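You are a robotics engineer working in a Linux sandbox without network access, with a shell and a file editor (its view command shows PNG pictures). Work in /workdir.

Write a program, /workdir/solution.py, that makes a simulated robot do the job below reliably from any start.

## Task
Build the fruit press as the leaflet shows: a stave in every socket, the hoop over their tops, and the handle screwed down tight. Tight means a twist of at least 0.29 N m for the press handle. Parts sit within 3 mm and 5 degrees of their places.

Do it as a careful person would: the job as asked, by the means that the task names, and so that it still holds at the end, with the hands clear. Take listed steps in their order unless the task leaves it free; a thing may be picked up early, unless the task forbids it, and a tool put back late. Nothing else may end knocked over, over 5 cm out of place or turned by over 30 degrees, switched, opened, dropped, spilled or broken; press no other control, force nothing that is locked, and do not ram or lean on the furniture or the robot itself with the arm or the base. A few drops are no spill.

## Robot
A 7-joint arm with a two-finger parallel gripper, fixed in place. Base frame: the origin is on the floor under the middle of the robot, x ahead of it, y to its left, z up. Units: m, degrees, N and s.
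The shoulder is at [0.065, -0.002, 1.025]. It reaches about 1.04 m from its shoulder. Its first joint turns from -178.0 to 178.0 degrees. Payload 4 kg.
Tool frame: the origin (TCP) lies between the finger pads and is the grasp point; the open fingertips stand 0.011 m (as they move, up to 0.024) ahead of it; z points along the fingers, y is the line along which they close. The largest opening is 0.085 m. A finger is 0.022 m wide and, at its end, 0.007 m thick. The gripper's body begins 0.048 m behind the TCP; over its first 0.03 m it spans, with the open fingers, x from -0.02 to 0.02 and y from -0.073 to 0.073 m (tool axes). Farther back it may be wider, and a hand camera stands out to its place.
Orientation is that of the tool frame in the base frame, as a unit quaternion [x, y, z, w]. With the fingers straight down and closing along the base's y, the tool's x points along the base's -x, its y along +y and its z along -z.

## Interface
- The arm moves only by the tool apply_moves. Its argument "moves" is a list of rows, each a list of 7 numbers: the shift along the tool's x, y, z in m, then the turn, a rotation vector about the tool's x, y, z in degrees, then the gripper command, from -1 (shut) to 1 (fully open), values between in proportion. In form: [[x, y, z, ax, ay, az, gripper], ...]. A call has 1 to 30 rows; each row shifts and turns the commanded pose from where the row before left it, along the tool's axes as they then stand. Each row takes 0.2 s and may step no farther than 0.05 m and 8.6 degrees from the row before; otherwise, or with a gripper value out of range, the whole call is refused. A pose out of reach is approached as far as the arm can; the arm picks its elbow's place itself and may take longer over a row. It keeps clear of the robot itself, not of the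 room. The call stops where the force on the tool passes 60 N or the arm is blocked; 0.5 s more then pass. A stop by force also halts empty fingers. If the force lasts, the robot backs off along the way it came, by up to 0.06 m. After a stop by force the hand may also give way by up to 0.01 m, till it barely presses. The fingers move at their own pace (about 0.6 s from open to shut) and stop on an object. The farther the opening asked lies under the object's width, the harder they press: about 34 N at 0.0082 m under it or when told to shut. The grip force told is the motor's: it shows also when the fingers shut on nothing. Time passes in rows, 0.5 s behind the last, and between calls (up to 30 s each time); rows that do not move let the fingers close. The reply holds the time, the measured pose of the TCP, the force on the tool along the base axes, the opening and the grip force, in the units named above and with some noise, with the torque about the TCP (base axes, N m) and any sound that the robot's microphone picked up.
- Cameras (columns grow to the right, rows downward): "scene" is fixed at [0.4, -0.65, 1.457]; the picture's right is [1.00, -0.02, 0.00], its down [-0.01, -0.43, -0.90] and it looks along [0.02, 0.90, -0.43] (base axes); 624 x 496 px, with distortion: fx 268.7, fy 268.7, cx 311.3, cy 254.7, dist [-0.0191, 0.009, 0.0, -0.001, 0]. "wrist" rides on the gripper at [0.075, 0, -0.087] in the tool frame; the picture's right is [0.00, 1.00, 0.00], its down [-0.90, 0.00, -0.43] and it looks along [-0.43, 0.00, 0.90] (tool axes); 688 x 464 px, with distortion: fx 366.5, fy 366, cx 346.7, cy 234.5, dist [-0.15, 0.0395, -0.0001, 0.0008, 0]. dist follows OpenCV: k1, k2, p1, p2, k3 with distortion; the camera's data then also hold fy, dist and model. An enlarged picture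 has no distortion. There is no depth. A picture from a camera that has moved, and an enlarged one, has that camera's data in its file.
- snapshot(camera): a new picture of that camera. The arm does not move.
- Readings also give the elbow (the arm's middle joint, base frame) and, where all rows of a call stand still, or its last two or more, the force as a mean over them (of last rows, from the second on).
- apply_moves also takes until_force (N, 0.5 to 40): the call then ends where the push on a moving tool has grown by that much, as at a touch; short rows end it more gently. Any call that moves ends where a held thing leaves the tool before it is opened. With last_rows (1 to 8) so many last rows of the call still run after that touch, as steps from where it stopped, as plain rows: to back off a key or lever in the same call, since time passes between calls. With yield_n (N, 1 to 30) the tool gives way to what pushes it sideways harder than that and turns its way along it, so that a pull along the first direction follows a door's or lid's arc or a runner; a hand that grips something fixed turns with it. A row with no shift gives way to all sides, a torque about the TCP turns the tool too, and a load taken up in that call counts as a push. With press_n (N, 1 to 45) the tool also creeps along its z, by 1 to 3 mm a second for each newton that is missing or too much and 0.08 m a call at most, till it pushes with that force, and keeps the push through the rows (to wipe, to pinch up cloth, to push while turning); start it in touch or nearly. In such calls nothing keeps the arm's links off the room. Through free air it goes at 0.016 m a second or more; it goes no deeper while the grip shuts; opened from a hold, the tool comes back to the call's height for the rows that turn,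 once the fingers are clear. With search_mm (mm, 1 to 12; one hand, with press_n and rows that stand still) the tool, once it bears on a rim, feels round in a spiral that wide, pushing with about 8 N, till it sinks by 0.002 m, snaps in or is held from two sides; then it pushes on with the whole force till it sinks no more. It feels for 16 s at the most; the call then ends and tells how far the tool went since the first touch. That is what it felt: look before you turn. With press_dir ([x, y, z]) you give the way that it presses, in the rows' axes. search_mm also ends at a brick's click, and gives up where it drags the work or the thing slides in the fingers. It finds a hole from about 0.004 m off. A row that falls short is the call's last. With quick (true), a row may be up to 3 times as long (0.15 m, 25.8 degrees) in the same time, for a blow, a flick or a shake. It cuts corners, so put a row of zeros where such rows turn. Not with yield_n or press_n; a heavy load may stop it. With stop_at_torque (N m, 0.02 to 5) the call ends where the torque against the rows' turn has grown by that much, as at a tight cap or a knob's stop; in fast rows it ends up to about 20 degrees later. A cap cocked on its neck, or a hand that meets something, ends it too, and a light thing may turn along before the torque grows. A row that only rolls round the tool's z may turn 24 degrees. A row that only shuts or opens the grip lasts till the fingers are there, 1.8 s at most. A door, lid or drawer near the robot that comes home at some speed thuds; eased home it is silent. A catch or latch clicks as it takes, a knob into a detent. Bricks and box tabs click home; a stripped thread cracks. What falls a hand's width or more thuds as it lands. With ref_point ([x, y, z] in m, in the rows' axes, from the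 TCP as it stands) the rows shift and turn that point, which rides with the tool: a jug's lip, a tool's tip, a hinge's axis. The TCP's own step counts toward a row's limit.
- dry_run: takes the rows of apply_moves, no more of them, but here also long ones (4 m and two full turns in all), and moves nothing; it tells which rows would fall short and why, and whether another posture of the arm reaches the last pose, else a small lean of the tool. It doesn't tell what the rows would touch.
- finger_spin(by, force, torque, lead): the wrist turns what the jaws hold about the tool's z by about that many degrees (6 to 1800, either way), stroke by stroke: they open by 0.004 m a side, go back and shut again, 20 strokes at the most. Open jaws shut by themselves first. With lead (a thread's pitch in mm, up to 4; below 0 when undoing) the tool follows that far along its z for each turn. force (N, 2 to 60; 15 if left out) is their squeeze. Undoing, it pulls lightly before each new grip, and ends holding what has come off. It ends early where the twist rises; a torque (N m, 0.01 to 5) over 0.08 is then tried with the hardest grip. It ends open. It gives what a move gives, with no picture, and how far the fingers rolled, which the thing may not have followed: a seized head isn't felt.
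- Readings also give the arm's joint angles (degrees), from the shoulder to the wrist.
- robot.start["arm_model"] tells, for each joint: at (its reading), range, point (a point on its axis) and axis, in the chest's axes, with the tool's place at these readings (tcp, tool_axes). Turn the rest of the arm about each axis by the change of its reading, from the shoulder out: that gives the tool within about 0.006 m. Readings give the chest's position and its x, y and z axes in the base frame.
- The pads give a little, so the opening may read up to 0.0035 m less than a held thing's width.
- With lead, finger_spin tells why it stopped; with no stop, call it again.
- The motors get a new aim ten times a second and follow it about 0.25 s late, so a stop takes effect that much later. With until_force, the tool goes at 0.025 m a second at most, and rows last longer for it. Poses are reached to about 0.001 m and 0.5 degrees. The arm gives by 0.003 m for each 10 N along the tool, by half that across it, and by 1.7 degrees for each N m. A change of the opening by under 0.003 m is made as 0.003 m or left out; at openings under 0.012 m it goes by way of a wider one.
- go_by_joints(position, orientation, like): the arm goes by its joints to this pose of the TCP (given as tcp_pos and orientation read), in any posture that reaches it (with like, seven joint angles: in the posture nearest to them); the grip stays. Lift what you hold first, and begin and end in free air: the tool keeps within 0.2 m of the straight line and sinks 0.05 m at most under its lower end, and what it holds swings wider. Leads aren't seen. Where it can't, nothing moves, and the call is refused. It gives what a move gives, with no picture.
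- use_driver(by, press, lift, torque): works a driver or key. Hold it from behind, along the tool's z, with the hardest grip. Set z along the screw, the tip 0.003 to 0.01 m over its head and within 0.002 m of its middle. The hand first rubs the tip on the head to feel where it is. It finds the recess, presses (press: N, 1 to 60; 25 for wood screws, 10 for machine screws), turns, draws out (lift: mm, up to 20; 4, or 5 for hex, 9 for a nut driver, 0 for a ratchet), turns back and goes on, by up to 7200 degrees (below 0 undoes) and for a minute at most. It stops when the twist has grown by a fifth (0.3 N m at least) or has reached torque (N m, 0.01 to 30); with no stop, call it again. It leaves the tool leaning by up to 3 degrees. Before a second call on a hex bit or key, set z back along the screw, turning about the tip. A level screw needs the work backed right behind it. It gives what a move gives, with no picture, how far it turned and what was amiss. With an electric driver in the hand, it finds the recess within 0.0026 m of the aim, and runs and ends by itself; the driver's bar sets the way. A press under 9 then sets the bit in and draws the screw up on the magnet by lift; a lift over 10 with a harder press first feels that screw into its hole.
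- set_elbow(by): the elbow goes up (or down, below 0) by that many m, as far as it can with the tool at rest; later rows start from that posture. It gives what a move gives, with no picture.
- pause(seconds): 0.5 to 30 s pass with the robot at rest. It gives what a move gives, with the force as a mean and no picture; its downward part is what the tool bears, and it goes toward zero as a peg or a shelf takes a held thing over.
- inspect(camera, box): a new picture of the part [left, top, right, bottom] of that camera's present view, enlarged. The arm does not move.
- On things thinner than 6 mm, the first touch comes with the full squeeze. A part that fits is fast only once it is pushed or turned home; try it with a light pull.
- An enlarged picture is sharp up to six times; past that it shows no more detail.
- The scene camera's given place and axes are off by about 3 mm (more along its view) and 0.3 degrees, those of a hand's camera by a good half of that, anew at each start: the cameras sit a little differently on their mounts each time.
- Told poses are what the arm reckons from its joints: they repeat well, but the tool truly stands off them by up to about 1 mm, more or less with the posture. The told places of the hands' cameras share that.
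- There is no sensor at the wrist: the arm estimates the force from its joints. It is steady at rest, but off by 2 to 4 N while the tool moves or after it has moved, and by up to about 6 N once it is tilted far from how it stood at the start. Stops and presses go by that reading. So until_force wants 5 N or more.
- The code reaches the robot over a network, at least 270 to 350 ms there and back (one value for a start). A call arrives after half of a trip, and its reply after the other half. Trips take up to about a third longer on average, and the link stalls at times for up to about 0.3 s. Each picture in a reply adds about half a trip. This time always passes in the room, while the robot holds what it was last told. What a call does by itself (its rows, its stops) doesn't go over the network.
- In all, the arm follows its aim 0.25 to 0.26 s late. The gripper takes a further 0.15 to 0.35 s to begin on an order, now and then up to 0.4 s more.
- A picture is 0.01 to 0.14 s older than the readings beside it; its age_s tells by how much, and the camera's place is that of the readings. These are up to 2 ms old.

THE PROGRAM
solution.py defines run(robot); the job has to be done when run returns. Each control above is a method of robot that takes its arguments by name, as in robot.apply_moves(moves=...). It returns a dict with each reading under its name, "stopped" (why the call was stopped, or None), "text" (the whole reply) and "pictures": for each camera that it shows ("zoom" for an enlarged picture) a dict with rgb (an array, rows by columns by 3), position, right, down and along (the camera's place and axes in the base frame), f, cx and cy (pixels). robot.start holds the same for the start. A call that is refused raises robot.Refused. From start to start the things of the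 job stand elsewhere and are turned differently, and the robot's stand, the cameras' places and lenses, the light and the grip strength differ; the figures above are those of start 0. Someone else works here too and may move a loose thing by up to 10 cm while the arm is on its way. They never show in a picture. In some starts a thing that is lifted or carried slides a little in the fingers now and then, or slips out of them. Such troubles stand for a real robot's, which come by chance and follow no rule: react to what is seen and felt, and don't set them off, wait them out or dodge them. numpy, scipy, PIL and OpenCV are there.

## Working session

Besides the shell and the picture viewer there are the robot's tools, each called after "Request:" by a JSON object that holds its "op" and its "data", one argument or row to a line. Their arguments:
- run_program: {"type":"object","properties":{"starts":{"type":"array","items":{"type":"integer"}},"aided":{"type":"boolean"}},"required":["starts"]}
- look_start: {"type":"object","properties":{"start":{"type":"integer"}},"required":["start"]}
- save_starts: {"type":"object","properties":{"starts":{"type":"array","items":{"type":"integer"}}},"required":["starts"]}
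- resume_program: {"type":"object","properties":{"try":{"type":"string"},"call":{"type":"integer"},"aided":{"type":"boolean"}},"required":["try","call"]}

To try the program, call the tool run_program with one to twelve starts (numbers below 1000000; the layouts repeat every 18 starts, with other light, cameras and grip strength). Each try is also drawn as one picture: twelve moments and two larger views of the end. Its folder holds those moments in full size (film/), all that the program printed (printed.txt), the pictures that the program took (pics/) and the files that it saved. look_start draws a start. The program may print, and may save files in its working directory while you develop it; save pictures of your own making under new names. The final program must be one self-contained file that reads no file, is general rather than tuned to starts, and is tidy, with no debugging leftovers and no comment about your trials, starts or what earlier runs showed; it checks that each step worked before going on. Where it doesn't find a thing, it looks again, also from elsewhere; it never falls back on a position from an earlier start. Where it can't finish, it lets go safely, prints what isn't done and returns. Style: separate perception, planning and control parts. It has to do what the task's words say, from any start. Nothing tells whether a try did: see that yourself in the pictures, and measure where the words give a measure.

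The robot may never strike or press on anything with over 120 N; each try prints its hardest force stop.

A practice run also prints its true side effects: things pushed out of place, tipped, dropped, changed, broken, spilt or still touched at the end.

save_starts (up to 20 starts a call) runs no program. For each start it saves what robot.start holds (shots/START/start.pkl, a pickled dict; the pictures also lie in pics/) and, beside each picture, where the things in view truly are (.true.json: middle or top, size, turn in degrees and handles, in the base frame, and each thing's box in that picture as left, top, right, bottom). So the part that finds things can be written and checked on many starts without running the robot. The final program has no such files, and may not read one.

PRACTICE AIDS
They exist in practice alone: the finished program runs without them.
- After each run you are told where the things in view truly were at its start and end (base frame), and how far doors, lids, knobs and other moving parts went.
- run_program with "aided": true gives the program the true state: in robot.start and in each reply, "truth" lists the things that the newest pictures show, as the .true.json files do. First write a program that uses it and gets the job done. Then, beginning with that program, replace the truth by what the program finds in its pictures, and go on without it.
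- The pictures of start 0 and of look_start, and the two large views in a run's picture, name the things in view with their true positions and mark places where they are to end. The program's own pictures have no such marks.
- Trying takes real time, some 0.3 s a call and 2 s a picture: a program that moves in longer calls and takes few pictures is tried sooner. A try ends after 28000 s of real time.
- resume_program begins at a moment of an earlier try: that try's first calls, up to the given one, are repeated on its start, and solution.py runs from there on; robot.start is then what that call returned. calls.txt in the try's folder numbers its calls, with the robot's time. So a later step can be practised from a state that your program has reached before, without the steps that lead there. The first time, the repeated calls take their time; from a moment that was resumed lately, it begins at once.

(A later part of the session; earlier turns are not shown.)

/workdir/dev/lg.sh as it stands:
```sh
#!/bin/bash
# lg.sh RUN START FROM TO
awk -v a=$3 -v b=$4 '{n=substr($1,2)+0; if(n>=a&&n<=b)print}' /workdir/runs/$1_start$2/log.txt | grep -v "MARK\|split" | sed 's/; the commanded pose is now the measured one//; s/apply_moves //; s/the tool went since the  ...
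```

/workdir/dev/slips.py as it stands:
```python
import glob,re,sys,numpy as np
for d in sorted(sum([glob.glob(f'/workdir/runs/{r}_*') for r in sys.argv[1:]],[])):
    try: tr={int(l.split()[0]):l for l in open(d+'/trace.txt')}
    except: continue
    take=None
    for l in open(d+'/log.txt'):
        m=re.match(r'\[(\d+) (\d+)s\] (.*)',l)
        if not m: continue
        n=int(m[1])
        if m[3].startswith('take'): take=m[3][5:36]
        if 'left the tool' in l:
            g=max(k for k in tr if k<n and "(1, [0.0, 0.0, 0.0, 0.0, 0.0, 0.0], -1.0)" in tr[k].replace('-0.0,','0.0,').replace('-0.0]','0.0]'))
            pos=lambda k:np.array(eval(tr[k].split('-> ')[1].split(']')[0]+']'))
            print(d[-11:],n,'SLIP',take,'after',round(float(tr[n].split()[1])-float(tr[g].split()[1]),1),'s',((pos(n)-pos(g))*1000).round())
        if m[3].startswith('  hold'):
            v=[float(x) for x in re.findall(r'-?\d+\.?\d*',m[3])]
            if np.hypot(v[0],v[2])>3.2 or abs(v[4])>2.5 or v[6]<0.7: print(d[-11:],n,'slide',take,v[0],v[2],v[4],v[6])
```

Request:
{"op": "run_program", "data": {
  "starts": [72,84,80,83,85,78,86,89,82,79,81,73]
}}

```text
start 72: the program ran to its end; ended at 1493 s after 716 calls; force stops 0; side effects: none; picture: runs/031_start72/film.png
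truly, at the start (base frame, m): fruit press pan middle [0.612, 0.333, 0.843], turned 48.0 degrees; pressing plate middle [0.769, 0.22, 0.755], turned -46.0 degrees; pressing block middle [0.586, 0.124, 0.758], turned 15.0 degrees; pressing block middle [0.646, 0.038, 0.758], turned 32.0 degrees; pressing block middle [0.684, 0.168, 0.758], turned 115.0 degrees; thrust collar middle [0.378, 0.278, 0.746], turned -49.0 degrees; oak stave middle [0.418, 0.396, 0.746], turned -48.0 degrees; oak stave middle [0.331, 0.376, 0.746], turned -43.0 degrees; oak stave middle [0.282, 0.477, 0.746], turned -50.0 degrees; oak stave middle [0.216, 0.479, 0.746], turned -41.0 degrees; oak stave middle [0.214, 0.55, 0.746], turned -39.0 degrees; oak stave middle [0.168, 0.69, 0.746], turned -57.0 degrees; oak stave middle [0.507, 0.541, 0.746], turned -27.0 degrees; oak stave middle [0.422, 0.556, 0.746], turned -48.0 degrees; oak stave middle [0.399, 0.606, 0.746], turned -49.0 degrees; oak stave middle [0.352, 0.62, 0.746], turned -44.0 degrees
truly, at the end (base frame, m): fruit press pan middle [0.582, 0.317, 0.843], turned 49.0 degrees; pressing plate middle [0.573, 0.324, 0.795], turned 2.0 degrees; pressing block middle [0.572, 0.324, 0.864], turned -11.0 degrees; pressing block middle [0.573, 0.324, 0.9], turned 51.0 degrees; pressing block middle [0.573, 0.324, 0.828], turned 134.0 degrees; thrust collar middle [0.573, 0.324, 0.924], turned -57.0 degrees; oak stave middle [0.537, 0.377, 0.842], turned 35.0 degrees; oak stave middle [0.509, 0.319, 0.842], turned 94.0 degrees; oak stave middle [0.52, 0.288, 0.842], turned -56.0 degrees; oak stave middle [0.63, 0.296, 0.842], turned 64.0 degrees; oak stave middle [0.637, 0.329, 0.842], turned -86.0 degrees; oak stave middle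 [0.545, 0.266, 0.842], turned -26.0 degrees; oak stave middle [0.6, 0.382, 0.842], turned -26.0 degrees; oak stave middle [0.577, 0.261, 0.842], turned 4.0 degrees; oak stave middle [0.609, 0.272, 0.842], turned 35.0 degrees; oak stave middle [0.514, 0.352, 0.842], turned 64.0 degrees
Setback: a part slipped out of the fingers.
Setback: the stave does not lie as it did.
Setback: a part slipped out of the fingers.
Setback: the stave does not lie as it did.
built 19

start 84: the program ran to its end; ended at 1431 s after 659 calls; force stops 0; side effects: none; picture: runs/031_start84/film.png
truly, at the start (base frame, m): fruit press pan middle [0.507, 0.442, 0.843], turned -45.0 degrees; pressing plate middle [0.715, 0.373, 0.755], turned -56.0 degrees; pressing block middle [0.401, 0.236, 0.758], turned 165.0 degrees; pressing block middle [0.674, 0.141, 0.758], turned 126.0 degrees; pressing block middle [0.794, 0.004, 0.758], turned -33.0 degrees; thrust collar middle [0.549, 0.226, 0.746], turned 37.0 degrees; oak stave middle [0.301, 0.432, 0.746], turned -52.0 degrees; oak stave middle [0.277, 0.481, 0.746], turned -46.0 degrees; oak stave middle [0.245, 0.515, 0.746], turned -51.0 degrees; oak stave middle [0.199, 0.544, 0.746], turned -50.0 degrees; oak stave middle [0.145, 0.563, 0.746], turned -46.0 degrees; oak stave middle [0.117, 0.599, 0.746], turned -51.0 degrees; oak stave middle [0.426, 0.556, 0.746], turned -50.0 degrees; oak stave middle [0.39, 0.594, 0.746], turned -43.0 degrees; oak stave middle [0.351, 0.638, 0.746], turned -45.0 degrees; oak stave middle [0.314, 0.675, 0.746], turned -43.0 degrees
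truly, at the end (base frame, m): fruit press pan middle [0.484, 0.42, 0.843], turned -42.0 degrees; pressing plate middle [0.493, 0.429, 0.795], turned -22.0 degrees; pressing block middle [0.493, 0.429, 0.828], turned 138.0 degrees; pressing block middle [0.492, 0.429, 0.864], turned 159.0 degrees; pressing block middle [0.492, 0.429, 0.9], turned 29.0 degrees; thrust collar middle [0.493, 0.429, 0.924], turned 58.0 degrees; oak stave middle [0.496, 0.365, 0.842], turned -177.0 degrees; oak stave middle [0.457, 0.482, 0.842], turned -147.0 degrees; oak stave middle [0.527, 0.376, 0.842], turned -147.0 degrees; oak stave middle [0.488, 0.492, 0.842], turned -177.0 degrees; oak stave middle [0.428, 0.425, 0.842], turned 93.0 degrees; oak stave middle [0.435, 0.458, 0.842], turned 63.0 degrees; oak stave middle [0.549, 0.4, 0.842], turned -117.0 degrees; oak stave middle [0.556, 0.433, 0.842], turned 93.0 degrees; oak stave middle [0.521, 0.486, 0.842], turned 153.0 degrees; oak stave middle [0.463, 0.372, 0.842], turned 153.0 degrees
Setback: no clear way was found.
Setback: the stave does not lie as it did.
built 19

start 80: the program ran to its end; ended at 1613 s after 744 calls; force stops 0; side effects: none; picture: runs/031_start80/film.png
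truly, at the start (base frame, m): fruit press pan middle [0.656, 0.158, 0.843], turned -44.0 degrees; pressing plate middle [0.872, 0.072, 0.755], turned -15.0 degrees; pressing block middle [0.746, -0.135, 0.758], turned -152.0 degrees; pressing block middle [0.855, -0.12, 0.758], turned 79.0 degrees; pressing block middle [0.788, -0.049, 0.758], turned 82.0 degrees; thrust collar middle [0.674, -0.04, 0.746], turned -15.0 degrees; oak stave middle [0.504, 0.2, 0.746], turned -41.0 degrees; oak stave middle [0.418, 0.203, 0.746], turned -44.0 degrees; oak stave middle [0.415, 0.272, 0.746], turned -47.0 degrees; oak stave middle [0.389, 0.308, 0.746], turned -44.0 degrees; oak stave middle [0.329, 0.316, 0.746], turned -36.0 degrees; oak stave middle [0.281, 0.381, 0.746], turned -53.0 degrees; oak stave middle [0.634, 0.334, 0.746], turned -55.0 degrees; oak stave middle [0.551, 0.325, 0.746], turned -49.0 degrees; oak stave middle [0.53, 0.386, 0.746], turned -51.0 degrees; oak stave middle [0.488, 0.414, 0.746], turned -41.0 degrees
truly, at the end (base frame, m): fruit press pan middle [0.623, 0.151, 0.843], turned -40.0 degrees; pressing plate middle [0.631, 0.159, 0.795], turned -34.0 degrees; pressing block middle [0.632, 0.16, 0.864], turned -150.0 degrees; pressing block middle [0.631, 0.159, 0.9], turned 45.0 degrees; thrust collar middle [0.631, 0.159, 0.924], turned 9.0 degrees; oak stave middle [0.689, 0.132, 0.842], turned 65.0 degrees; oak stave middle [0.604, 0.101, 0.842], turned 155.0 degrees; oak stave middle [0.668, 0.107, 0.842], turned -145.0 degrees; oak stave middle [0.636, 0.096, 0.842], turned -175.0 degrees; oak stave middle [0.579, 0.123, 0.842], turned 125.0 degrees; oak stave middle [0.594, 0.212, 0.842], turned -145.0 degrees; oak stave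 middle [0.573, 0.187, 0.842], turned 65.0 degrees; oak stave middle [0.567, 0.154, 0.842], turned 95.0 degrees; oak stave middle [0.658, 0.217, 0.842], turned 155.0 degrees; oak stave middle [0.626, 0.224, 0.842], turned -175.0 degrees; oak stave middle [0.683, 0.196, 0.842], turned 125.0 degrees
Setback: the stave does not lie as it did.
Setback: the stave does not lie as it did.
built 19

start 83: the program ran to its end; ended at 1447 s after 659 calls; force stops 0; side effects: none; picture: runs/031_start83/film.png
truly, at the start (base frame, m): fruit press pan middle [0.418, 0.487, 0.843], turned -46.0 degrees; pressing plate middle [0.562, 0.333, 0.755], turned -168.0 degrees; pressing block middle [0.445, 0.259, 0.758], turned -87.0 degrees; pressing block middle [0.345, 0.33, 0.758], turned 151.0 degrees; pressing block middle [0.669, 0.033, 0.758], turned -90.0 degrees; thrust collar middle [0.508, 0.222, 0.746], turned 41.0 degrees; oak stave middle [0.215, 0.487, 0.746], turned -53.0 degrees; oak stave middle [0.175, 0.514, 0.746], turned -45.0 degrees; oak stave middle [0.127, 0.536, 0.746], turned -35.0 degrees; oak stave middle [0.101, 0.599, 0.746], turned -49.0 degrees; oak stave middle [0.045, 0.618, 0.746], turned -43.0 degrees; oak stave middle [0.0, 0.686, 0.746], turned -82.0 degrees; oak stave middle [0.36, 0.632, 0.746], turned -47.0 degrees; oak stave middle [0.332, 0.668, 0.746], turned -41.0 degrees; oak stave middle [0.283, 0.688, 0.746], turned -46.0 degrees; oak stave middle [0.226, 0.711, 0.746], turned -42.0 degrees
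truly, at the end (base frame, m): fruit press pan middle [0.403, 0.468, 0.843], turned -45.0 degrees; pressing plate middle [0.411, 0.476, 0.795], turned -153.0 degrees; pressing block middle [0.412, 0.476, 0.864], turned 114.0 degrees; pressing block middle [0.411, 0.476, 0.9], turned -15.0 degrees; thrust collar middle [0.411, 0.476, 0.924], turned 63.0 degrees; oak stave middle [0.475, 0.477, 0.842], turned 90.0 degrees; oak stave middle [0.467, 0.508, 0.842], turned -60.0 degrees; oak stave middle [0.411, 0.541, 0.842], turned 0.0 degrees; oak stave middle [0.379, 0.532, 0.842], turned 30.0 degrees; oak stave middle [0.347, 0.477, 0.842], turned 90.0 degrees; oak stave middle [0.412, 0.413, 0.842], turned 0.0 degrees; oak stave middle [0.356, 0.509, 0.842], turned -120.0 degrees; oak stave middle [0.444, 0.421, 0.842], turned -150.0 degrees; oak stave middle [0.467, 0.444, 0.842], turned -120.0 degrees; oak stave middle [0.444, 0.532, 0.842], turned 150.0 degrees; oak stave middle [0.356, 0.445, 0.842], turned 120.0 degrees
Setback: a part slipped out of the fingers.
Setback: a part slipped out of the fingers.
built 19

start 85: the program ran to its end; ended at 1354 s after 626 calls; force stops 0; side effects: none; picture: runs/031_start85/film.png
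truly, at the start (base frame, m): fruit press pan middle [0.663, -0.002, 0.843], turned -88.0 degrees; pressing plate middle [0.734, -0.199, 0.755], turned -76.0 degrees; pressing block middle [0.487, -0.256, 0.758], turned 106.0 degrees; pressing block middle [0.62, -0.471, 0.758], turned 137.0 degrees; pressing block middle [0.613, -0.239, 0.758], turned 127.0 degrees; thrust collar middle [0.521, -0.351, 0.746], turned -20.0 degrees; oak stave middle [0.513, 0.149, 0.746], turned -89.0 degrees; oak stave middle [0.522, 0.194, 0.746], turned -87.0 degrees; oak stave middle [0.499, 0.245, 0.746], turned -90.0 degrees; oak stave middle [0.525, 0.293, 0.746], turned -92.0 degrees; oak stave middle [0.492, 0.35, 0.746], turned -88.0 degrees; oak stave middle [0.531, 0.43, 0.746], turned -123.0 degrees; oak stave middle [0.677, 0.135, 0.746], turned -96.0 degrees; oak stave middle [0.668, 0.184, 0.746], turned -88.0 degrees; oak stave middle [0.664, 0.248, 0.746], turned -92.0 degrees; oak stave middle [0.812, 0.241, 0.746], turned -100.0 degrees
truly, at the end (base frame, m): fruit press pan middle [0.642, -0.001, 0.843], turned -87.0 degrees; pressing plate middle [0.653, 0.0, 0.795], turned -40.0 degrees; pressing block middle [0.653, 0.0, 0.864], turned 80.0 degrees; pressing block middle [0.653, 0.0, 0.9], turned -161.0 degrees; pressing block middle [0.653, 0.0, 0.828], turned 175.0 degrees; thrust collar middle [0.653, -0.001, 0.924], turned 15.0 degrees; oak stave middle [0.633, 0.06, 0.842], turned -162.0 degrees; oak stave middle [0.605, 0.042, 0.842], turned -132.0 degrees; oak stave middle [0.666, 0.062, 0.842], turned -12.0 degrees; oak stave middle [0.64, -0.063, 0.842], turned -12.0 degrees; oak stave middle [0.592, -0.021, 0.842], turned 108.0 degrees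; oak stave middle [0.591, 0.012, 0.842], turned -102.0 degrees; oak stave middle [0.673, -0.061, 0.842], turned -162.0 degrees; oak stave middle [0.716, -0.014, 0.842], turned 78.0 degrees; oak stave middle [0.696, 0.047, 0.842], turned -42.0 degrees; oak stave middle [0.701, -0.043, 0.842], turned -132.0 degrees
built 19

start 78: the program ran to its end; ended at 1378 s after 649 calls; force stops 0; side effects: none; picture: runs/031_start78/film.png
truly, at the start (base frame, m): fruit press pan middle [0.641, 0.139, 0.843], turned -92.0 degrees; pressing plate middle [0.688, -0.072, 0.755], turned -177.0 degrees; pressing block middle [0.558, -0.08, 0.758], turned 72.0 degrees; pressing block middle [0.436, 0.206, 0.758], turned -102.0 degrees; pressing block middle [0.501, -0.248, 0.758], turned 116.0 degrees; thrust collar middle [0.483, -0.158, 0.746], turned 56.0 degrees; oak stave middle [0.486, 0.275, 0.746], turned -82.0 degrees; oak stave middle [0.479, 0.343, 0.746], turned -84.0 degrees; oak stave middle [0.443, 0.397, 0.746], turned -91.0 degrees; oak stave middle [0.454, 0.444, 0.746], turned -86.0 degrees; oak stave middle [0.45, 0.503, 0.746], turned -87.0 degrees; oak stave middle [0.488, 0.563, 0.746], turned -100.0 degrees; oak stave middle [0.678, 0.293, 0.746], turned -94.0 degrees; oak stave middle [0.697, 0.343, 0.746], turned -84.0 degrees; oak stave middle [0.64, 0.391, 0.746], turned -91.0 degrees; oak stave middle [0.611, 0.438, 0.746], turned -87.0 degrees
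truly, at the end (base frame, m): fruit press pan middle [0.624, 0.135, 0.843], turned -93.0 degrees; pressing plate middle [0.637, 0.135, 0.795], turned 171.0 degrees; pressing block middle [0.637, 0.135, 0.864], turned 41.0 degrees; pressing block middle [0.637, 0.134, 0.828], turned -142.0 degrees; pressing block middle [0.637, 0.134, 0.9], turned 142.0 degrees; thrust collar middle [0.637, 0.134, 0.924], turned 94.0 degrees; oak stave middle [0.65, 0.072, 0.842], turned 12.0 degrees; oak stave middle [0.697, 0.115, 0.842], turned 72.0 degrees; oak stave middle [0.575, 0.154, 0.842], turned -108.0 degrees; oak stave middle [0.594, 0.182, 0.842], turned 42.0 degrees; oak stave middle [0.589, 0.091, 0.842], turned -48.0 degrees; oak stave middle [0.574, 0.121, 0.842], turned 102.0 degrees; oak stave middle [0.617, 0.074, 0.842], turned -18.0 degrees; oak stave middle [0.679, 0.087, 0.842], turned -138.0 degrees; oak stave middle [0.684, 0.178, 0.842], turned 132.0 degrees; oak stave middle [0.656, 0.195, 0.842], turned -18.0 degrees
Setback: the fingers did not get a good hold of the block.
built 19

start 86: the program ran to its end; ended at 1345 s after 654 calls; force stops 0; side effects: none; picture: runs/031_start86/film.png
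truly, at the start (base frame, m): fruit press pan middle [0.322, -0.493, 0.843], turned -137.0 degrees; pressing plate middle [0.218, -0.646, 0.755], turned 129.0 degrees; pressing block middle [0.11, -0.584, 0.758], turned -45.0 degrees; pressing block middle [-0.038, -0.656, 0.758], turned -90.0 degrees; pressing block middle [-0.012, -0.55, 0.758], turned -177.0 degrees; thrust collar middle [0.195, -0.353, 0.746], turned -35.0 degrees; oak stave middle [0.342, -0.286, 0.746], turned -136.0 degrees; oak stave middle [0.365, -0.234, 0.746], turned -139.0 degrees; oak stave middle [0.386, -0.188, 0.746], turned -140.0 degrees; oak stave middle [0.436, -0.153, 0.746], turned -143.0 degrees; oak stave middle [0.47, -0.115, 0.746], turned -133.0 degrees; oak stave middle [0.593, -0.094, 0.746], turned -127.0 degrees; oak stave middle [0.433, -0.398, 0.746], turned -136.0 degrees; oak stave middle [0.478, -0.371, 0.746], turned -141.0 degrees; oak stave middle [0.584, -0.371, 0.746], turned -135.0 degrees; oak stave middle [0.56, -0.288, 0.746], turned -132.0 degrees
truly, at the end (base frame, m): fruit press pan middle [0.322, -0.493, 0.843], turned -137.0 degrees; pressing plate middle [0.331, -0.503, 0.795], turned 66.0 degrees; pressing block middle [0.331, -0.502, 0.828], turned -17.0 degrees; pressing block middle [0.331, -0.502, 0.9], turned -76.0 degrees; pressing block middle [0.331, -0.502, 0.864], turned -119.0 degrees; thrust collar middle [0.331, -0.501, 0.924], turned -29.0 degrees; oak stave middle [0.301, -0.445, 0.842], turned 28.0 degrees; oak stave middle [0.333, -0.437, 0.842], turned -2.0 degrees; oak stave middle [0.365, -0.447, 0.842], turned 148.0 degrees; oak stave middle [0.267, -0.499, 0.842], turned -92.0 degrees; oak stave middle [0.277,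 -0.467, 0.842], turned -122.0 degrees; oak stave middle [0.274, -0.532, 0.842], turned 118.0 degrees; oak stave middle [0.384, -0.536, 0.842], turned 58.0 degrees; oak stave middle [0.36, -0.558, 0.842], turned -152.0 degrees; oak stave middle [0.328, -0.566, 0.842], turned -2.0 degrees; oak stave middle [0.395, -0.504, 0.842], turned -92.0 degrees
Setback: the stave does not lie as it did.
built 19

start 89: the program ran to its end; ended at 1786 s after 822 calls; force stops 0; side effects: none; picture: runs/031_start89/film.png
truly, at the start (base frame, m): fruit press pan middle [0.612, -0.047, 0.843], turned -88.0 degrees; pressing plate middle [0.658, -0.269, 0.755], turned -65.0 degrees; pressing block middle [0.481, -0.218, 0.758], turned 79.0 degrees; pressing block middle [0.505, -0.319, 0.758], turned -71.0 degrees; pressing block middle [0.493, -0.429, 0.758], turned 66.0 degrees; thrust collar middle [0.408, -0.403, 0.746], turned -115.0 degrees; oak stave middle [0.499, 0.108, 0.746], turned -104.0 degrees; oak stave middle [0.464, 0.176, 0.746], turned -94.0 degrees; oak stave middle [0.46, 0.24, 0.746], turned -79.0 degrees; oak stave middle [0.477, 0.295, 0.746], turned -89.0 degrees; oak stave middle [0.451, 0.353, 0.746], turned -93.0 degrees; oak stave middle [0.469, 0.429, 0.746], turned -74.0 degrees; oak stave middle [0.659, 0.105, 0.746], turned -76.0 degrees; oak stave middle [0.644, 0.183, 0.746], turned -88.0 degrees; oak stave middle [0.651, 0.232, 0.746], turned -93.0 degrees; oak stave middle [0.63, 0.278, 0.746], turned -94.0 degrees
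truly, at the end (base frame, m): fruit press pan middle [0.612, -0.047, 0.843], turned -88.0 degrees; pressing plate middle [0.624, -0.046, 0.795], turned -68.0 degrees; pressing block middle [0.625, -0.046, 0.864], turned -26.0 degrees; pressing block middle [0.625, -0.046, 0.9], turned 104.0 degrees; thrust collar middle [0.625, -0.047, 0.924], turned -69.0 degrees; oak stave middle [0.671, -0.091, 0.842], turned 47.0 degrees; oak stave middle [0.685, -0.028, 0.842], turned -73.0 degrees; oak stave middle [0.61, -0.108, 0.842], turned -13.0 degrees; oak stave middle [0.639, 0.016, 0.842], turned -13.0 degrees; oak stave middle [0.668, 0.001, 0.842], turned -43.0 degrees; oak stave middle [0.577, -0.003, 0.842], turned 47.0 degrees; oak stave middle [0.606, 0.015, 0.842], turned 17.0 degrees; oak stave middle [0.643, -0.107, 0.842], turned 17.0 degrees; oak stave middle [0.563, -0.065, 0.842], turned 107.0 degrees; oak stave middle [0.562, -0.032, 0.842], turned 77.0 degrees; oak stave middle [0.687, -0.061, 0.842], turned -103.0 degrees
Setback: a part slipped out of the fingers.
Setback: a part slipped out of the fingers.
Setback: a part slipped out of the fingers.
Setback: a part slipped out of the fingers.
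Setback: a part slipped out of the fingers.
Setback: a part slipped out of the fingers.
Setback: a part slipped out of the fingers.
Setback: a part slipped out of the fingers.
built 19

start 82: the program ran to its end; ended at 1254 s after 586 calls; force stops 0; side effects: none; picture: runs/031_start82/film.png
truly, at the start (base frame, m): fruit press pan middle [0.571, 0.038, 0.843], turned -96.0 degrees; pressing plate middle [0.628, -0.175, 0.755], turned 155.0 degrees; pressing block middle [0.503, -0.131, 0.758], turned -84.0 degrees; pressing block middle [0.428, -0.333, 0.758], turned 148.0 degrees; pressing block middle [0.373, -0.166, 0.758], turned -86.0 degrees; thrust collar middle [0.385, -0.077, 0.746], turned 40.0 degrees; oak stave middle [0.414, 0.184, 0.746], turned -96.0 degrees; oak stave middle [0.438, 0.237, 0.746], turned -90.0 degrees; oak stave middle [0.398, 0.286, 0.746], turned -91.0 degrees; oak stave middle [0.448, 0.341, 0.746], turned -78.0 degrees; oak stave middle [0.423, 0.397, 0.746], turned -87.0 degrees; oak stave middle [0.542, 0.521, 0.746], turned -76.0 degrees; oak stave middle [0.592, 0.195, 0.746], turned -89.0 degrees; oak stave middle [0.581, 0.252, 0.746], turned -90.0 degrees; oak stave middle [0.609, 0.294, 0.746], turned -88.0 degrees; oak stave middle [0.602, 0.34, 0.746], turned -88.0 degrees
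truly, at the end (base frame, m): fruit press pan middle [0.571, 0.038, 0.843], turned -96.0 degrees; pressing plate middle [0.583, 0.038, 0.795], turned -179.0 degrees; pressing block middle [0.583, 0.037, 0.9], turned -173.0 degrees; pressing block middle [0.583, 0.037, 0.864], turned -90.0 degrees; thrust collar middle [0.583, 0.037, 0.924], turned 129.0 degrees; oak stave middle [0.623, -0.012, 0.842], turned 39.0 degrees; oak stave middle [0.56, -0.023, 0.842], turned 159.0 degrees; oak stave middle [0.533, -0.003, 0.842], turned 129.0 degrees; oak stave middle [0.632, 0.078, 0.842], turned 129.0 degrees; oak stave middle [0.573, 0.1, 0.842], turned 9.0 degrees; oak stave middle [0.593, -0.027, 0.842], turned 9.0 degrees; oak stave middle [0.523, 0.059, 0.842], turned -111.0 degrees; oak stave middle [0.542, 0.086, 0.842], turned 39.0 degrees; oak stave middle [0.519, 0.026, 0.842], turned 99.0 degrees; oak stave middle [0.646, 0.047, 0.842], turned 99.0 degrees; basket hoop middle [0.583, 0.038, 0.898], turned -2.0 degrees
built 19

start 79: the program ran to its end; ended at 1286 s after 619 calls; force stops 0; side effects: none; picture: runs/031_start79/film.png
truly, at the start (base frame, m): fruit press pan middle [0.637, -0.049, 0.843], turned -89.0 degrees; pressing plate middle [0.603, -0.302, 0.755], turned -52.0 degrees; pressing block middle [0.436, -0.431, 0.758], turned -41.0 degrees; pressing block middle [0.444, -0.348, 0.758], turned -69.0 degrees; pressing block middle [0.407, -0.151, 0.758], turned 110.0 degrees; thrust collar middle [0.555, -0.194, 0.746], turned 170.0 degrees; oak stave middle [0.47, 0.092, 0.746], turned -98.0 degrees; oak stave middle [0.464, 0.146, 0.746], turned -87.0 degrees; oak stave middle [0.466, 0.191, 0.746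], turned -87.0 degrees; oak stave middle [0.453, 0.234, 0.746], turned -92.0 degrees; oak stave middle [0.467, 0.283, 0.746], turned -96.0 degrees; oak stave middle [0.495, 0.348, 0.746], turned -98.0 degrees; oak stave middle [0.678, 0.082, 0.746], turned -91.0 degrees; oak stave middle [0.679, 0.132, 0.746], turned -92.0 degrees; oak stave middle [0.632, 0.191, 0.746], turned -101.0 degrees; oak stave middle [0.614, 0.247, 0.746], turned -94.0 degrees
truly, at the end (base frame, m): fruit press pan middle [0.637, -0.049, 0.843], turned -89.0 degrees; pressing plate middle [0.65, -0.048, 0.795], turned -33.0 degrees; pressing block middle [0.649, -0.05, 0.9], turned 18.0 degrees; pressing block middle [0.65, -0.048, 0.864], turned -56.0 degrees; thrust collar middle [0.65, -0.049, 0.924], turned -168.0 degrees; oak stave middle [0.587, -0.033, 0.842], turned 76.0 degrees; oak stave middle [0.632, 0.013, 0.842], turned -164.0 degrees; oak stave middle [0.603, -0.004, 0.842], turned -135.0 degrees; oak stave middle [0.587, -0.066, 0.842], turned 106.0 degrees; oak stave middle [0.604, -0.094, 0.842], turned 136.0 degrees; oak stave middle [0.633, -0.11, 0.842], turned -14.0 degrees; oak stave middle [0.666, -0.11, 0.842], turned 16.0 degrees; oak stave middle [0.695, -0.094, 0.842], turned 46.0 degrees; oak stave middle [0.711, -0.065, 0.842], turned 76.0 degrees; oak stave middle [0.694, -0.003, 0.842], turned 136.0 degrees; oak stave middle [0.711, -0.032, 0.842], turned 106.0 degrees
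Setback: the fingers did not get a good hold of the stave.
built 19

start 81: the program ran to its end; ended at 1427 s after 681 calls; force stops 0; side effects: none; picture: runs/031_start81/film.png
truly, at the start (base frame, m): fruit press pan middle [0.488, 0.324, 0.843], turned -52.0 degrees; pressing plate middle [0.675, 0.221, 0.755], turned -40.0 degrees; pressing block middle [0.51, 0.111, 0.758], turned 17.0 degrees; pressing block middle [0.652, 0.064, 0.758], turned -32.0 degrees; pressing block middle [0.727, 0.008, 0.758], turned 32.0 degrees; thrust collar middle [0.719, 0.103, 0.746], turned -96.0 degrees; oak stave middle [0.261, 0.323, 0.746], turned -42.0 degrees; oak stave middle [0.232, 0.362, 0.746], turned -40.0 degrees; oak stave middle [0.194, 0.403, 0.746], turned -42.0 degrees; oak stave middle [0.171, 0.445, 0.746], turned -42.0 degrees; oak stave middle [0.112, 0.465, 0.746], turned -46.0 degrees; oak stave middle [0.065, 0.515, 0.746], turned -73.0 degrees; oak stave middle [0.385, 0.437, 0.746], turned -36.0 degrees; oak stave middle [0.398, 0.532, 0.746], turned -40.0 degrees; oak stave middle [0.323, 0.533, 0.746], turned -50.0 degrees; oak stave middle [0.28, 0.571, 0.746], turned -46.0 degrees
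truly, at the end (base frame, m): fruit press pan middle [0.488, 0.324, 0.843], turned -52.0 degrees; pressing plate middle [0.499, 0.332, 0.795], turned -5.0 degrees; pressing block middle [0.497, 0.331, 0.864], turned 26.0 degrees; pressing block middle [0.497, 0.331, 0.9], turned 63.0 degrees; thrust collar middle [0.498, 0.331, 0.924], turned -62.0 degrees; oak stave middle [0.434, 0.339, 0.842], turned -97.0 degrees; oak stave middle [0.447, 0.37, 0.842], turned -127.0 degrees; oak stave middle [0.522, 0.272, 0.842], turned -157.0 degrees; oak stave middle [0.49, 0.268, 0.842], turned 173.0 degrees; oak stave middle [0.506, 0.395, 0.842], turned 173.0 degrees; oak stave middle [0.537, 0.382, 0.842], turned -37.0 degrees; oak stave middle [0.557, 0.356, 0.842], turned 113.0 degrees; oak stave middle [0.561, 0.324, 0.842], turned 83.0 degrees; oak stave middle [0.549, 0.292, 0.842], turned -127.0 degrees; oak stave middle [0.459, 0.28, 0.842], turned 143.0 degrees; oak stave middle [0.439, 0.306, 0.842], turned 113.0 degrees
Setback: the fingers did not get a good hold of the block.
Setback: a part slipped out of the fingers.
Setback: a part slipped out of the fingers.
built 19

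start 73: the program ran to its end; ended at 1283 s after 621 calls; force stops 0; side effects: none; picture: runs/031_start73/film.png
truly, at the start (base frame, m): fruit press pan middle [0.525, 0.324, 0.843], turned -47.0 degrees; pressing plate middle [0.704, 0.23, 0.755], turned -53.0 degrees; pressing block middle [0.623, 0.079, 0.758], turned 71.0 degrees; pressing block middle [0.602, 0.171, 0.758], turned 115.0 degrees; pressing block middle [0.763, -0.1, 0.758], turned 70.0 degrees; thrust collar middle [0.564, 0.026, 0.746], turned -23.0 degrees; oak stave middle [0.306, 0.345, 0.746], turned -45.0 degrees; oak stave middle [0.293, 0.407, 0.746], turned -31.0 degrees; oak stave middle [0.243, 0.449, 0.746], turned -54.0 degrees; oak stave middle [0.186, 0.475, 0.746], turned -48.0 degrees; oak stave middle [0.153, 0.511, 0.746], turned -45.0 degrees; oak stave middle [0.134, 0.66, 0.746], turned -40.0 degrees; oak stave middle [0.458, 0.501, 0.746], turned -61.0 degrees; oak stave middle [0.408, 0.539, 0.746], turned -38.0 degrees; oak stave middle [0.369, 0.571, 0.746], turned -44.0 degrees; oak stave middle [0.364, 0.647, 0.746], turned -40.0 degrees
truly, at the end (base frame, m): fruit press pan middle [0.525, 0.324, 0.843], turned -47.0 degrees; pressing plate middle [0.535, 0.333, 0.795], turned -66.0 degrees; pressing block middle [0.535, 0.332, 0.828], turned 98.0 degrees; pressing block middle [0.535, 0.333, 0.864], turned 76.0 degrees; pressing block middle [0.535, 0.333, 0.9], turned 98.0 degrees; thrust collar middle [0.534, 0.332, 0.924], turned 9.0 degrees; oak stave middle [0.48, 0.367, 0.842], turned -122.0 degrees; oak stave middle [0.5, 0.278, 0.842], turned 148.0 degrees; oak stave middle [0.569, 0.387, 0.842], turned 148.0 degrees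; oak stave middle [0.531, 0.269, 0.842], turned 178.0 degrees; oak stave middle [0.477, 0.302, 0.842], turned -63.0 degrees; oak stave middle [0.47, 0.335, 0.842], turned -92.0 degrees; oak stave middle [0.588, 0.298, 0.842], turned 58.0 degrees; oak stave middle [0.598, 0.33, 0.842], turned 88.0 degrees; oak stave middle [0.591, 0.362, 0.842], turned 118.0 degrees; oak stave middle [0.504, 0.389, 0.842], turned 28.0 degrees
Setback: the fingers did not get a good hold of the stave.
built 19
```

```bash
cd /workdir; grep -h "pulled" runs/031_*/log.txt | cut -c1-150; grep -c . /tmp/syn_c.txt; grep -v "ok \[\]" /tmp/syn_c.txt | sed "s/'move [a-z]*',\? \?//g; s/'drag [a-z]*',\? \?//g" | grep -v "ok \[\]" | cut -c1-420; python3 dev/slips.py 031 | grep SLIP; for s in 78 79 81 73; do echo == $s; grep -B5 "SETBACK the fingers did not" runs/031_start$s/log.txt | cut -c1-210; done
```

```text
[26 46s] pulled True [-33.9  -21.23  -0.  ] [-30.47 -16.52   0.46] [8.4 5.8 0.8]
[26 45s] pulled True [-23.12  -5.4   -0.  ] [-18.06  -4.26   0.03] [12.5  3.9  0.8]
[26 46s] pulled True [-38.58 -10.56  -0.  ] [-33.34  -8.52  -0.27] [15.3  1.7  0.9]
[26 48s] pulled True [-17.24 -23.3   -0.  ] [-14.65 -17.54   0.36] [ 7.5 15.1 -0.8]
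[27 51s] pulled True [-28.46 -28.1   -0.  ] [-25.27 -22.84   0.36] [10.2 10.6  1.3]
[26 50s] pulled True [-27.4    0.07  -0.  ] [-20.95   1.14   0.51] [17.5  0.5  0.7]
66
031_start72 184 SLIP stave [440. 523. 803.] tilt 0 q after 7.1 s [ 92. -75.  86.]
031_start72 377 SLIP stave [324. 769. 747.] tilt 30  after 3.5 s [ 2. -4. 45.]
031_start81 342 SLIP stave [171. 446. 745.] tilt 25  after 5.1 s [-15.  46.  62.]
031_start81 503 SLIP stave [211. 403. 745.] tilt 25  after 1.4 s [-1. -0. 40.]
031_start83 464 SLIP stave [ 44. 618. 746.] tilt 25  after 10.2 s [ 2. 18. 80.]
031_start89 37 SLIP plate [ 659. -269.  756.] tilt  after 1.4 s [ 0.  0. 41.]
031_start89 55 SLIP plate [ 659. -271.  756.] tilt  after 1.4 s [-0. -1. 40.]
031_start89 165 SLIP stave [ 466. -150.  803.] tilt  after 1.4 s [-1. -0. 40.]
031_start89 280 SLIP stave [496. 150. 803.] tilt 0 q after 6.2 s [100. -64.  80.]
031_start89 348 SLIP stave [451. 353. 747.] tilt 35  after 1.3 s [ 0. -0. 39.]
031_start89 569 SLIP stave [496. 330. 803.] tilt 0 q after 1.4 s [ 0. -0. 41.]
031_start89 587 SLIP stave [579. 323. 752.] tilt 40  after 1.3 s [ 0. -0. 40.]
031_start89 621 SLIP stave [556. 330. 803.] tilt 0 q after 4.4 s [-0.  0. 40.]
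== 78
[116 250s]     seat [ 0.16  0.35  0.18 -0.62  0.65  0.  ] 94
[116 250s]   confirm 0.62
[116 250s] MARK 03
[116 250s] take block [ 503. -248.  759.] tilt 0 q [-29.  40.   0.  91.  -0.  49. -92.] cost 0.8
[120 258s]   seen [ 0.39 -0.77  0.  ] 0.0 0.96 0.8190690690690691
[124 267s] SETBACK the fingers did not get a good hold of the block
== 79
[366 758s]     seat [ 0.04  0.05  0.03  0.07 -0.02  0.11] 63
[366 758s]   confirm 0.84
[366 758s] MARK 12
[366 758s] take stave [454. 235. 746.] tilt 35 q [ 52.  34.   0. 133. -72. -29.  21.] cost 2.1
[370 768s]   seen [ 0.84 -1.99  0.  ] -0.2 0.99 0.9945196095221784
[374 775s] SETBACK the fingers did not get a good hold of the stave
== 81
[70 151s]     seat [-0.04 -0.03  0.07  0.15 -0.21 -0.01] 101
[70 151s]   confirm 0.84
[70 151s] MARK 02
[70 151s] take block [652.  64. 757.] tilt 36 q [-10.  62.   0.  55. -32.  82. 125.] cost 1.1
[73 156s]   seen [-1.13  0.12  0.  ] 0.0 1.0 0.8969381860196418
[77 166s] SETBACK the fingers did not get a good hold of the block
== 73
[135 289s]   confirm 0.9
[135 289s] MARK 05
[135 289s] take stave [409. 539. 746.] tilt 45 q [ 60.  44.   0. 117. -13. -27.   6.] cost 1.2
[139 299s]   seen [ 0.05 -0.4   0.  ] -0.0 0.98 0.9892372881355932
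[140 303s]    ! apply_moves stopped in row 10: touch
[142 305s] SETBACK the fingers did not get a good hold of the stave
```

```bash
cd /workdir; cat dev/crop.py; for p in 78:120:124 79:370:374 81:73:77 73:139:142; do IFS=: read s a b <<< $p; sed -n "$((a+1)),${b}p" runs/031_start$s/trace.txt | cut -c1-230; echo; done; ls runs/031_start78/012*; grep -B3 -A1 "SETBACK" runs/031_start83/log.txt | cut -c1-220
```

```text
exec(open('/workdir/dev/lib.py').read())
ims=[]
for a in sys.argv[1:]:
    run,s,n,z,*rest=a.split(':'); n=int(n)
    d=f'/workdir/runs/{run}_start{s}'
    fs=[f for f in sorted(glob.glob(d+'/[0-9]*.pkl')) if int(f[-8:-4])>n]
    st=ld(fs[min(5,len(fs)-1)])['state']; p=apply(st['pan'],Z*float(z)) if not rest else np.array([float(rest[0]),float(rest[1]),0.74+float(z)])
    near=[t for t in (Thing(K[k],fr) for k,fr,_ in st['loose']) if np.linalg.norm(t.middle-p)<0.12]
    print(a,[(t.kind.name,P(inverse(st['pan'])@t.frame)) for t in near])
    for f in fs[:3]:
        v,_=vw(f); u=v.project(p); r=int(0.11*v.scale(p)); im=cv2.resize(cv2.getRectSubPix(draw(v,near),(2*r,2*r),(float(u[0]),float(u[1]))),(260,260)); cv2.putText(im,a,(3,14),0,0.5,(0,255,255)); ims.append(im)
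sheet(ims,6)
121 262.3 apply_moves {'moves': (13, [0.5, -0.7, 60.1, 0.0, 0.0, 0.0], 0.6), 'until_force': 10} -> [0.5027, -0.2484, 0.7752] [1.6, -0.4, 1.3] [0.22, 0.22, -0.02] 0.068 0.0 [-28.8, 45.3, 1.1, 93.3, -1.4, 41.2, -90.0]
122 264.1 apply_moves {'moves': (1, [0.0, 0.0, 0.0, 0.0, 0.0, 0.0], -1.0)} -> [0.5027, -0.2484, 0.7756] [1.5, -0.4, 1.3] [0.24, 0.19, -0.02] 0.0 25.1 [-28.8, 45.3, 1.1, 93.3, -1.4, 41.3, -90.0]
123 265.9 apply_moves {'moves': (1, [0.0, 0.0, 0.0, 0.0, 0.0, 0.0], 0.6)} -> [0.5027, -0.2484, 0.7756] [1.4, -0.3, 1.1] [0.2, 0.2, -0.02] 0.068 0.0 [-28.8, 45.3, 1.1, 93.3, -1.4, 41.3, -90.0]
124 267.4 apply_moves {'moves': (3, [0.0, 0.0, -60.1, 0.0, 0.0, 0.0], 0.6)} -> [0.503, -0.2491, 0.8363] [0.1, 0.1, -2.2] [-0.01, -0.02, -0.1] 0.068 0.0 [-28.4, 39.5, 1.8, 90.9, -1.7, 49.4, -89.8]

371 770.9 apply_moves {'moves': (9, [-23.8, 1.9, 35.6, -0.1, 0.0, 0.2], -0.29), 'until_force': 10} -> [0.4245, 0.2342, 0.7678] [-0.5, 0.1, -0.8] [0.12, -0.16, 0.02] 0.0299 0.0 [49.9, 42.6, -2.8, 133.7, -59.9, -34.6, 7.2]
372 772.4 apply_moves {'moves': (1, [0.0, 0.0, 0.0, 0.0, 0.0, 0.0], -1.0)} -> [0.4244, 0.234, 0.7677] [-0.5, -0.1, -0.4] [0.15, -0.14, 0.03] 0.0 27.3 [49.9, 42.6, -2.8, 133.8, -59.8, -34.6, 7.2]
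373 773.8 apply_moves {'moves': (1, [0.0, 0.0, 0.0, 0.0, 0.0, 0.0], -0.29)} -> [0.4245, 0.234, 0.7677] [-0.6, -0.1, -0.3] [0.15, -0.15, 0.03] 0.0299 0.0 [49.9, 42.6, -2.8, 133.8, -59.8, -34.6, 7.2]
374 775.1 apply_moves {'moves': (2, [24.5, -0.1, -35.1, 0.0, 0.0, 0.0], -0.29)} -> [0.4243, 0.2347, 0.8109] [0.3, 0.9, -1.3] [0.02, 0.02, 0.01] 0.0299 0.0 [52.3, 34.5, 0.4, 133.4, -71.1, -29.1, 20.2]

74 161.1 apply_moves {'moves': (13, [-33.5, -1.1, 46.8, 0.0, 0.0, 0.0], 0.6), 'until_force': 10} -> [0.6537, 0.0577, 0.7774] [0.7, -1.3, 0.7] [-0.05, 0.2, 0.0] 0.068 0.1 [-11.7, 66.4, -2.8, 55.7, -30.6, 77.0, 127.6]
75 162.9 apply_moves {'moves': (1, [0.0, 0.0, 0.0, 0.0, 0.0, 0.0], -1.0)} -> [0.6531, 0.0582, 0.777] [0.3, -1.1, -0.2] [0.13, 0.25, -0.06] 0.0 19.7 [-11.7, 66.4, -2.8, 55.8, -30.6, 77.0, 127.6]
76 164.7 apply_moves {'moves': (1, [0.0, 0.0, 0.0, 0.0, 0.0, 0.0], 0.6)} -> [0.6531, 0.0582, 0.777] [0.3, -1.1, -0.3] [0.13, 0.25, -0.07] 0.068 0.1 [-11.7, 66.4, -2.8, 55.8, -30.6, 77.0, 127.6]
77 166.2 apply_moves {'moves': (3, [33.8, 0.0, -46.6, 0.0, 0.0, 0.0], 0.6)} -> [0.6526, 0.0575, 0.8344] [-0.2, 0.2, -0.5] [-0.1, 0.34, -0.19] 0.068 0.1 [-11.9, 61.7, -3.3, 55.1, -29.8, 81.5, 124.5]

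140 302.8 apply_moves {'moves': (10, [-31.4, 0.3, 31.0, 0.0, 0.0, 0.0], -0.15), 'until_force': 10} -> [0.3896, 0.5137, 0.7761] [1.6, -0.8, 0.5] [0.06, 0.12, 0.05] 0.036 0.1 [59.3, 49.3, -1.2, 117.2, -12.4, -31.9, 5.5]
141 303.8 apply_moves {'moves': (1, [0.0, 0.0, 0.0, 0.0, 0.0, 0.0], -0.15)} -> [0.3896, 0.5137, 0.7761] [1.3, -0.5, 0.8] [0.02, 0.1, 0.0] 0.036 0.0 [59.3, 49.3, -1.2, 117.2, -12.3, -32.0, 5.4]
142 305.0 apply_moves {'moves': (2, [24.9, 0.0, -24.9, 0.0, 0.0, 0.0], -0.15)} -> [0.3895, 0.5126, 0.8108] [1.8, -2.3, -2.6] [0.44, 0.05, 0.18] 0.036 0.1 [59.8, 44.0, -0.4, 117.5, -13.3, -27.0, 6.4]

runs/031_start78/0120.pkl
runs/031_start78/0120_look.jpg
runs/031_start78/0120_seen.jpg
runs/031_start78/0128.pkl
runs/031_start78/0128_look.jpg
[253 550s] MARK 08
[253 550s] take stave [126. 535. 746.] tilt 30 q [ 76.  72.   0.  31. -11. 104. 159.] cost 1.7
[257 567s]   seen [0.77 0.08 0.  ] 0.1 0.94 0.9908423397409455
[260 573s] SETBACK a part slipped out of the fingers
[260 573s] MARK setback260
--
[454 984s] take stave [ 44. 618. 746.] tilt 25 q [103.  46.   0.  90.  37.  35. -84.] cost 7.6
[458 991s]   seen [ 0.43 -1.04  0.  ] -0.1 0.92 0.9856809588930898
[464 1006s]    ! go_by_joints stopped: the held thing left the tool; the commanded pose is now the measured one
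[464 1006s] SETBACK a part slipped out of the fingers
[464 1006s] MARK setback464
```

```bash
cd /workdir; sed -n 470,590p src/2_perception.py; bash dev/lg.sh 027 22 245 300 170 | head -50
```

```text
                thing.doubt *= 72 / len(spokes)
                return thing
    return None


def find_things(view, table, hidden):
    """The loose parts that lie on the table in plain sight."""
    things = []
    for colour in ("wood", "red"):
        for patch, border in blobs(view.colour_mask(colour) & (hidden == 0), 80):
            best = None
            for kind, frame in guesses(view, colour, border, table):
                thing, share = sighting(view, kind, frame, hidden, 0.008)
                drawn = view.cover(thing.pieces()) & (hidden == 0)
                overlap = (drawn & patch).sum() / (drawn | patch).sum()
                if share > 0.6 and overlap > 0.75 and (best is None or share + overlap > best[0] + 0.12):
                    best = share + overlap, thing
            if best:
                cut_off = view.sample(hidden, view.project(np.vstack(best[1].pieces())), outside=1.0).mean()
                best[1].doubt *= 1 + 4 * cut_off
                things.append(best[1])
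    hoop = find_hoop(view, table, hidden)
    return things + [hoop] if hoop else things


def presence(view, thing, hidden):
    """The share of a part's place in a picture that looks like the part; None where too little of it is in sight."""
    if thing.kind is HOOP:
        spokes = hoop_spokes(view, thing.frame, hidden)
        return spokes.mean() if len(spokes) > 15 and unit(view.place - thing.middle)[2] > 0.75 else None
    drawn = view.cover(thing.pieces())
    seen = (drawn > 0) & (hidden == 0)
    if seen.sum() < max(150, 0.5 * drawn.sum()) or view.sample(drawn, view.project(thing.middle[None]))[0] < 1:
        return None
    return view.colour_mask(thing.kind.colour)[seen].mean()


def shown_gone(view, thing, hidden):
    share = presence(view, thing, hidden)
    return share is not None and share < 0.4


# ------------------------------------------------------------------ parts that have fallen anyhow

def behind_pan(view, pan, points):
    """Which of the points the pan hides from the camera."""
    hidden = False
    for level in (PAN_LEGS, RIM_TOP):
        share = (pan[2, 3] + level - points[..., 2]) / (view.place[2] - points[..., 2])
        crossing = points + share[..., None] * (view.place - points) - pan[:3, 3]
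        hidden |= (share > 0) & (np.hypot(crossing[..., 0], crossing[..., 1]) < PAN_RADIUS)
    return hidden


def hidden_by_pan(view, pan, thing):
    """The pixels in which the pan hides a part, or cannot be told from it."""
    points = apply(thing.frame, skin(thing.kind))
    behind = apply(pan, PAN_PIECES[0]) if thing.kind.colour == "red" else points[behind_pan(view, pan, points)]
    return view.cover([behind] if len(behind) > 2 else [], grow=5)


def fit_freely(sights, pan, thing):
    """Fits a part in any pose to several pictures. Gives it, and the numbers of matching and of sought points."""
    sights = [(view, hidden | hidden_by_pan(view, pan, thing)) for view, hidden in sights]
    fit = fit_outline(sights, thing.kind, tumbled(thing.frame, thing.middle), (10,) * 6, 0.006)
    free = Thing(thing.kind, fit[0])
    if free.middle[2] < pan[2, 3] + 0.07:
        level = fit_outline(sights, thing.kind, slid(settled(free, pan[2, 3]), free.middle), (10,) * 3, 0.003)
        if not askew(free, pan[2, 3]) or level[1].sum() > 0.92 * fit[1].sum():
            fit = level[0], np.maximum(level[1], fit[1]), np.maximum(level[2], fit[2])
    return Thing(thing.kind, fit[0], 0.3), *fit[1:]


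def likely_poses(sights, pan, kind, near):
    """Poses in which a part would show its colour in all pictures that can see it, by a random climb."""
    maps = [cv2.GaussianBlur(np.where(hidden, 0, np.where(view.colour_mask(kind.colour), 1, -2)).astype(np.float32),
                             (0, 0), 1.0) for view, hidden in sights]

    def evidence(points):
        return np.array([view.sample(image, view.project(points)) * ~behind_pan(view, pan, points)
                         for (view, _), image in zip(sights, maps)])

    def merit(places, turns):
        points = places[:, None] + body @ turns.as_matrix().transpose(0, 2, 1)
        return np.where(points[..., 2] > pan[2, 3] - 0.001, evidence(points).sum(0), -2.0).mean(1)

    axis = np.arange(-0.25, 0.25, 0.007)
    grid = np.stack(np.meshgrid(near[0] + axis, near[1] + axis, pan[2, 3] + np.arange(0.005, 0.21, 0.007)), -1)
    votes = evidence(grid)
    seeds = grid[((votes > 0.5).sum(0) >= 2) & (votes.min(0) > -0.5)]
    if len(seeds) < 4:
        return []
    chance, count = np.random.default_rng(0), 400
    body = 0.9 * (chance.choice(skin(kind), 50) - kind.middle)
    places, turns = chance.choice(seeds, count), Rotation.from_quat(chance.normal(size=(count, 4)))
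    merits = merit(places, turns)
    for step, size in enumerate(np.geomspace(1, 0.08, 150)):
        if step % 30 == 29:
            best = np.argsort(-merits)[:len(merits) // 2]
            places, turns, merits = places[best], turns[best], merits[best]
        jumps = chance.normal(size=(len(merits), 6)) * (chance.random((len(merits), 6)) < 0.4) * size
        new = places + turns.apply(jumps[:, :3] * 0.025), turns * Rotation.from_rotvec(jumps[:, 3:] * 0.7)
        better = (tried := merit(*new)) > merits
        places, merits = np.where(better[:, None], new[0], places), np.maximum(tried, merits)
        turns = Rotation.from_quat(np.where(better[:, None], new[1].as_quat(), turns.as_quat()))
    best = np.argsort(-merits)[:5]
    log("  hunt", kind.name, len(seeds), merits[best], (places[best[0]] * 1000).round())  #DEV
    return [pose(places[i], turns[i].as_matrix()) @ pose(-kind.middle) for i in best if merits[i] > 0.25]


def find_stray(sights, pan, kind, near):
    """A part of a kind that lies, leans or stands anyhow near a point, outside the hidden pixels; or None."""
    fits = [fit_freely(sights, pan, Thing(kind, frame @ pose(rotation=turn(Z * roll))))
            for frame in likely_poses(sights, pan, kind, near) for roll in ((0, 45, 90, 135) if kind is STAVE else (0,))]
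    if not fits:
        return None
    thing, close, sought = fit_freely(sights, pan, max(fits, key=lambda fit: 2 * fit[1].sum() - fit[2].sum())[0])
    log("  stray", P(thing.frame), close, sought)  #DEV
    return thing if close.sum() > 0.6 * sought.sum() and np.sum(close > 12) >= 2 else None


[249 561s] DROP stave 7 [ 77.  43. 139.]
[251 564s] SETBACK the part slipped out of the fingers
[253 568s] examine [702.  68. 770.] ['stave']
[261 592s]   hunt stave 103 [1.92 1.91 1.87 1.84 1.84] [686.  36. 839.]
[261 592s]   stray [703.   63.6 790.9] yaw -42.7 lean 37.5 [ 9  6  0 25] [16  8  0 25]
[261 592s]     seat [-0.05  0.02  0.   -0.1  -0.68 -0.  ] 35
[261 592s]     seat [-0.09 -0.02 -0.03 -0.02 -0.1   0.01] 47
[261 592s]     seat [ 0.03 -0.08 -0.01  0.66  0.22 -0.01] 26
[261 592s]     seat [-0.1   0.01 -0.04  0.27 -0.87  0.04] 75
[261 592s]   missing ['stave']
[271 612s] examine [625.  25. 770.] ['stave']
[279 639s]   hunt stave 140 [2.36 2.35 2.33 2.3  2.29] [685.  32. 841.]
[279 639s]   stray [703.1  70.9 790.3] yaw -46.1 lean 40.4 [19 24 12  3] [20 28 12  5]
[279 639s]   missing []
[279 639s] loose [('collar', [0.454, -0.252]), ('hoop', [0.862, -0.328]), ('stave', [0.617, 0.35]), ('stave', [0.458, 0.34]), ('stave', [0.634, 0.401]), ('stave', [0.449,
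[279 639s] take stave [455. 234. 746.] tilt 35 q [ 20.  61.   0.  60. -14.  91. 159.] cost 1.2
[283 648s]   seen [-0.19 -1.93  0.  ] -0.0 0.98 0.9816123265514599
[289 662s] put [686.6 196.8 740.3] yaw -135.0 lean 0.0 q [42. 57.  0. 76. 65. 65. 53.] cost 1.4
[290 662s]   hold [-0.58 -0.77 -0.34] [ 0.15 -1.42 -0.05] 0.94
[291 666s]   down [-0.4  0.1 -0.5] yaw 0.1 lean 0.3 [-0.9 -0.3  1.3]
[293 668s] take stave [687. 197. 803.] tilt 0 q [17. 55.  0. 41.  0. 84. 28.] cost 0.6
[297 675s]   seen [-1.91  2.97  0.  ] 0.1 1.0 0.8502286585365854
```

```bash
cd /workdir; sed -i 's/for f in fs\[:3\]/for f in fs[:int(os.environ.get("N",3))]/; s/^ims=\[\]/import os; ims=[]/; s/sheet(ims,6)/sheet(ims,int(os.environ.get("N",6)))/; s/(260,260)/(300,300)/; s/0.11\*v/0.13*v/' dev/crop.py; N=5 python3 dev/crop.py 027:22:251:0.1 027:18:313:0.1
```

```text
027:22:251:0.1 []
027:18:313:0.1 []
```

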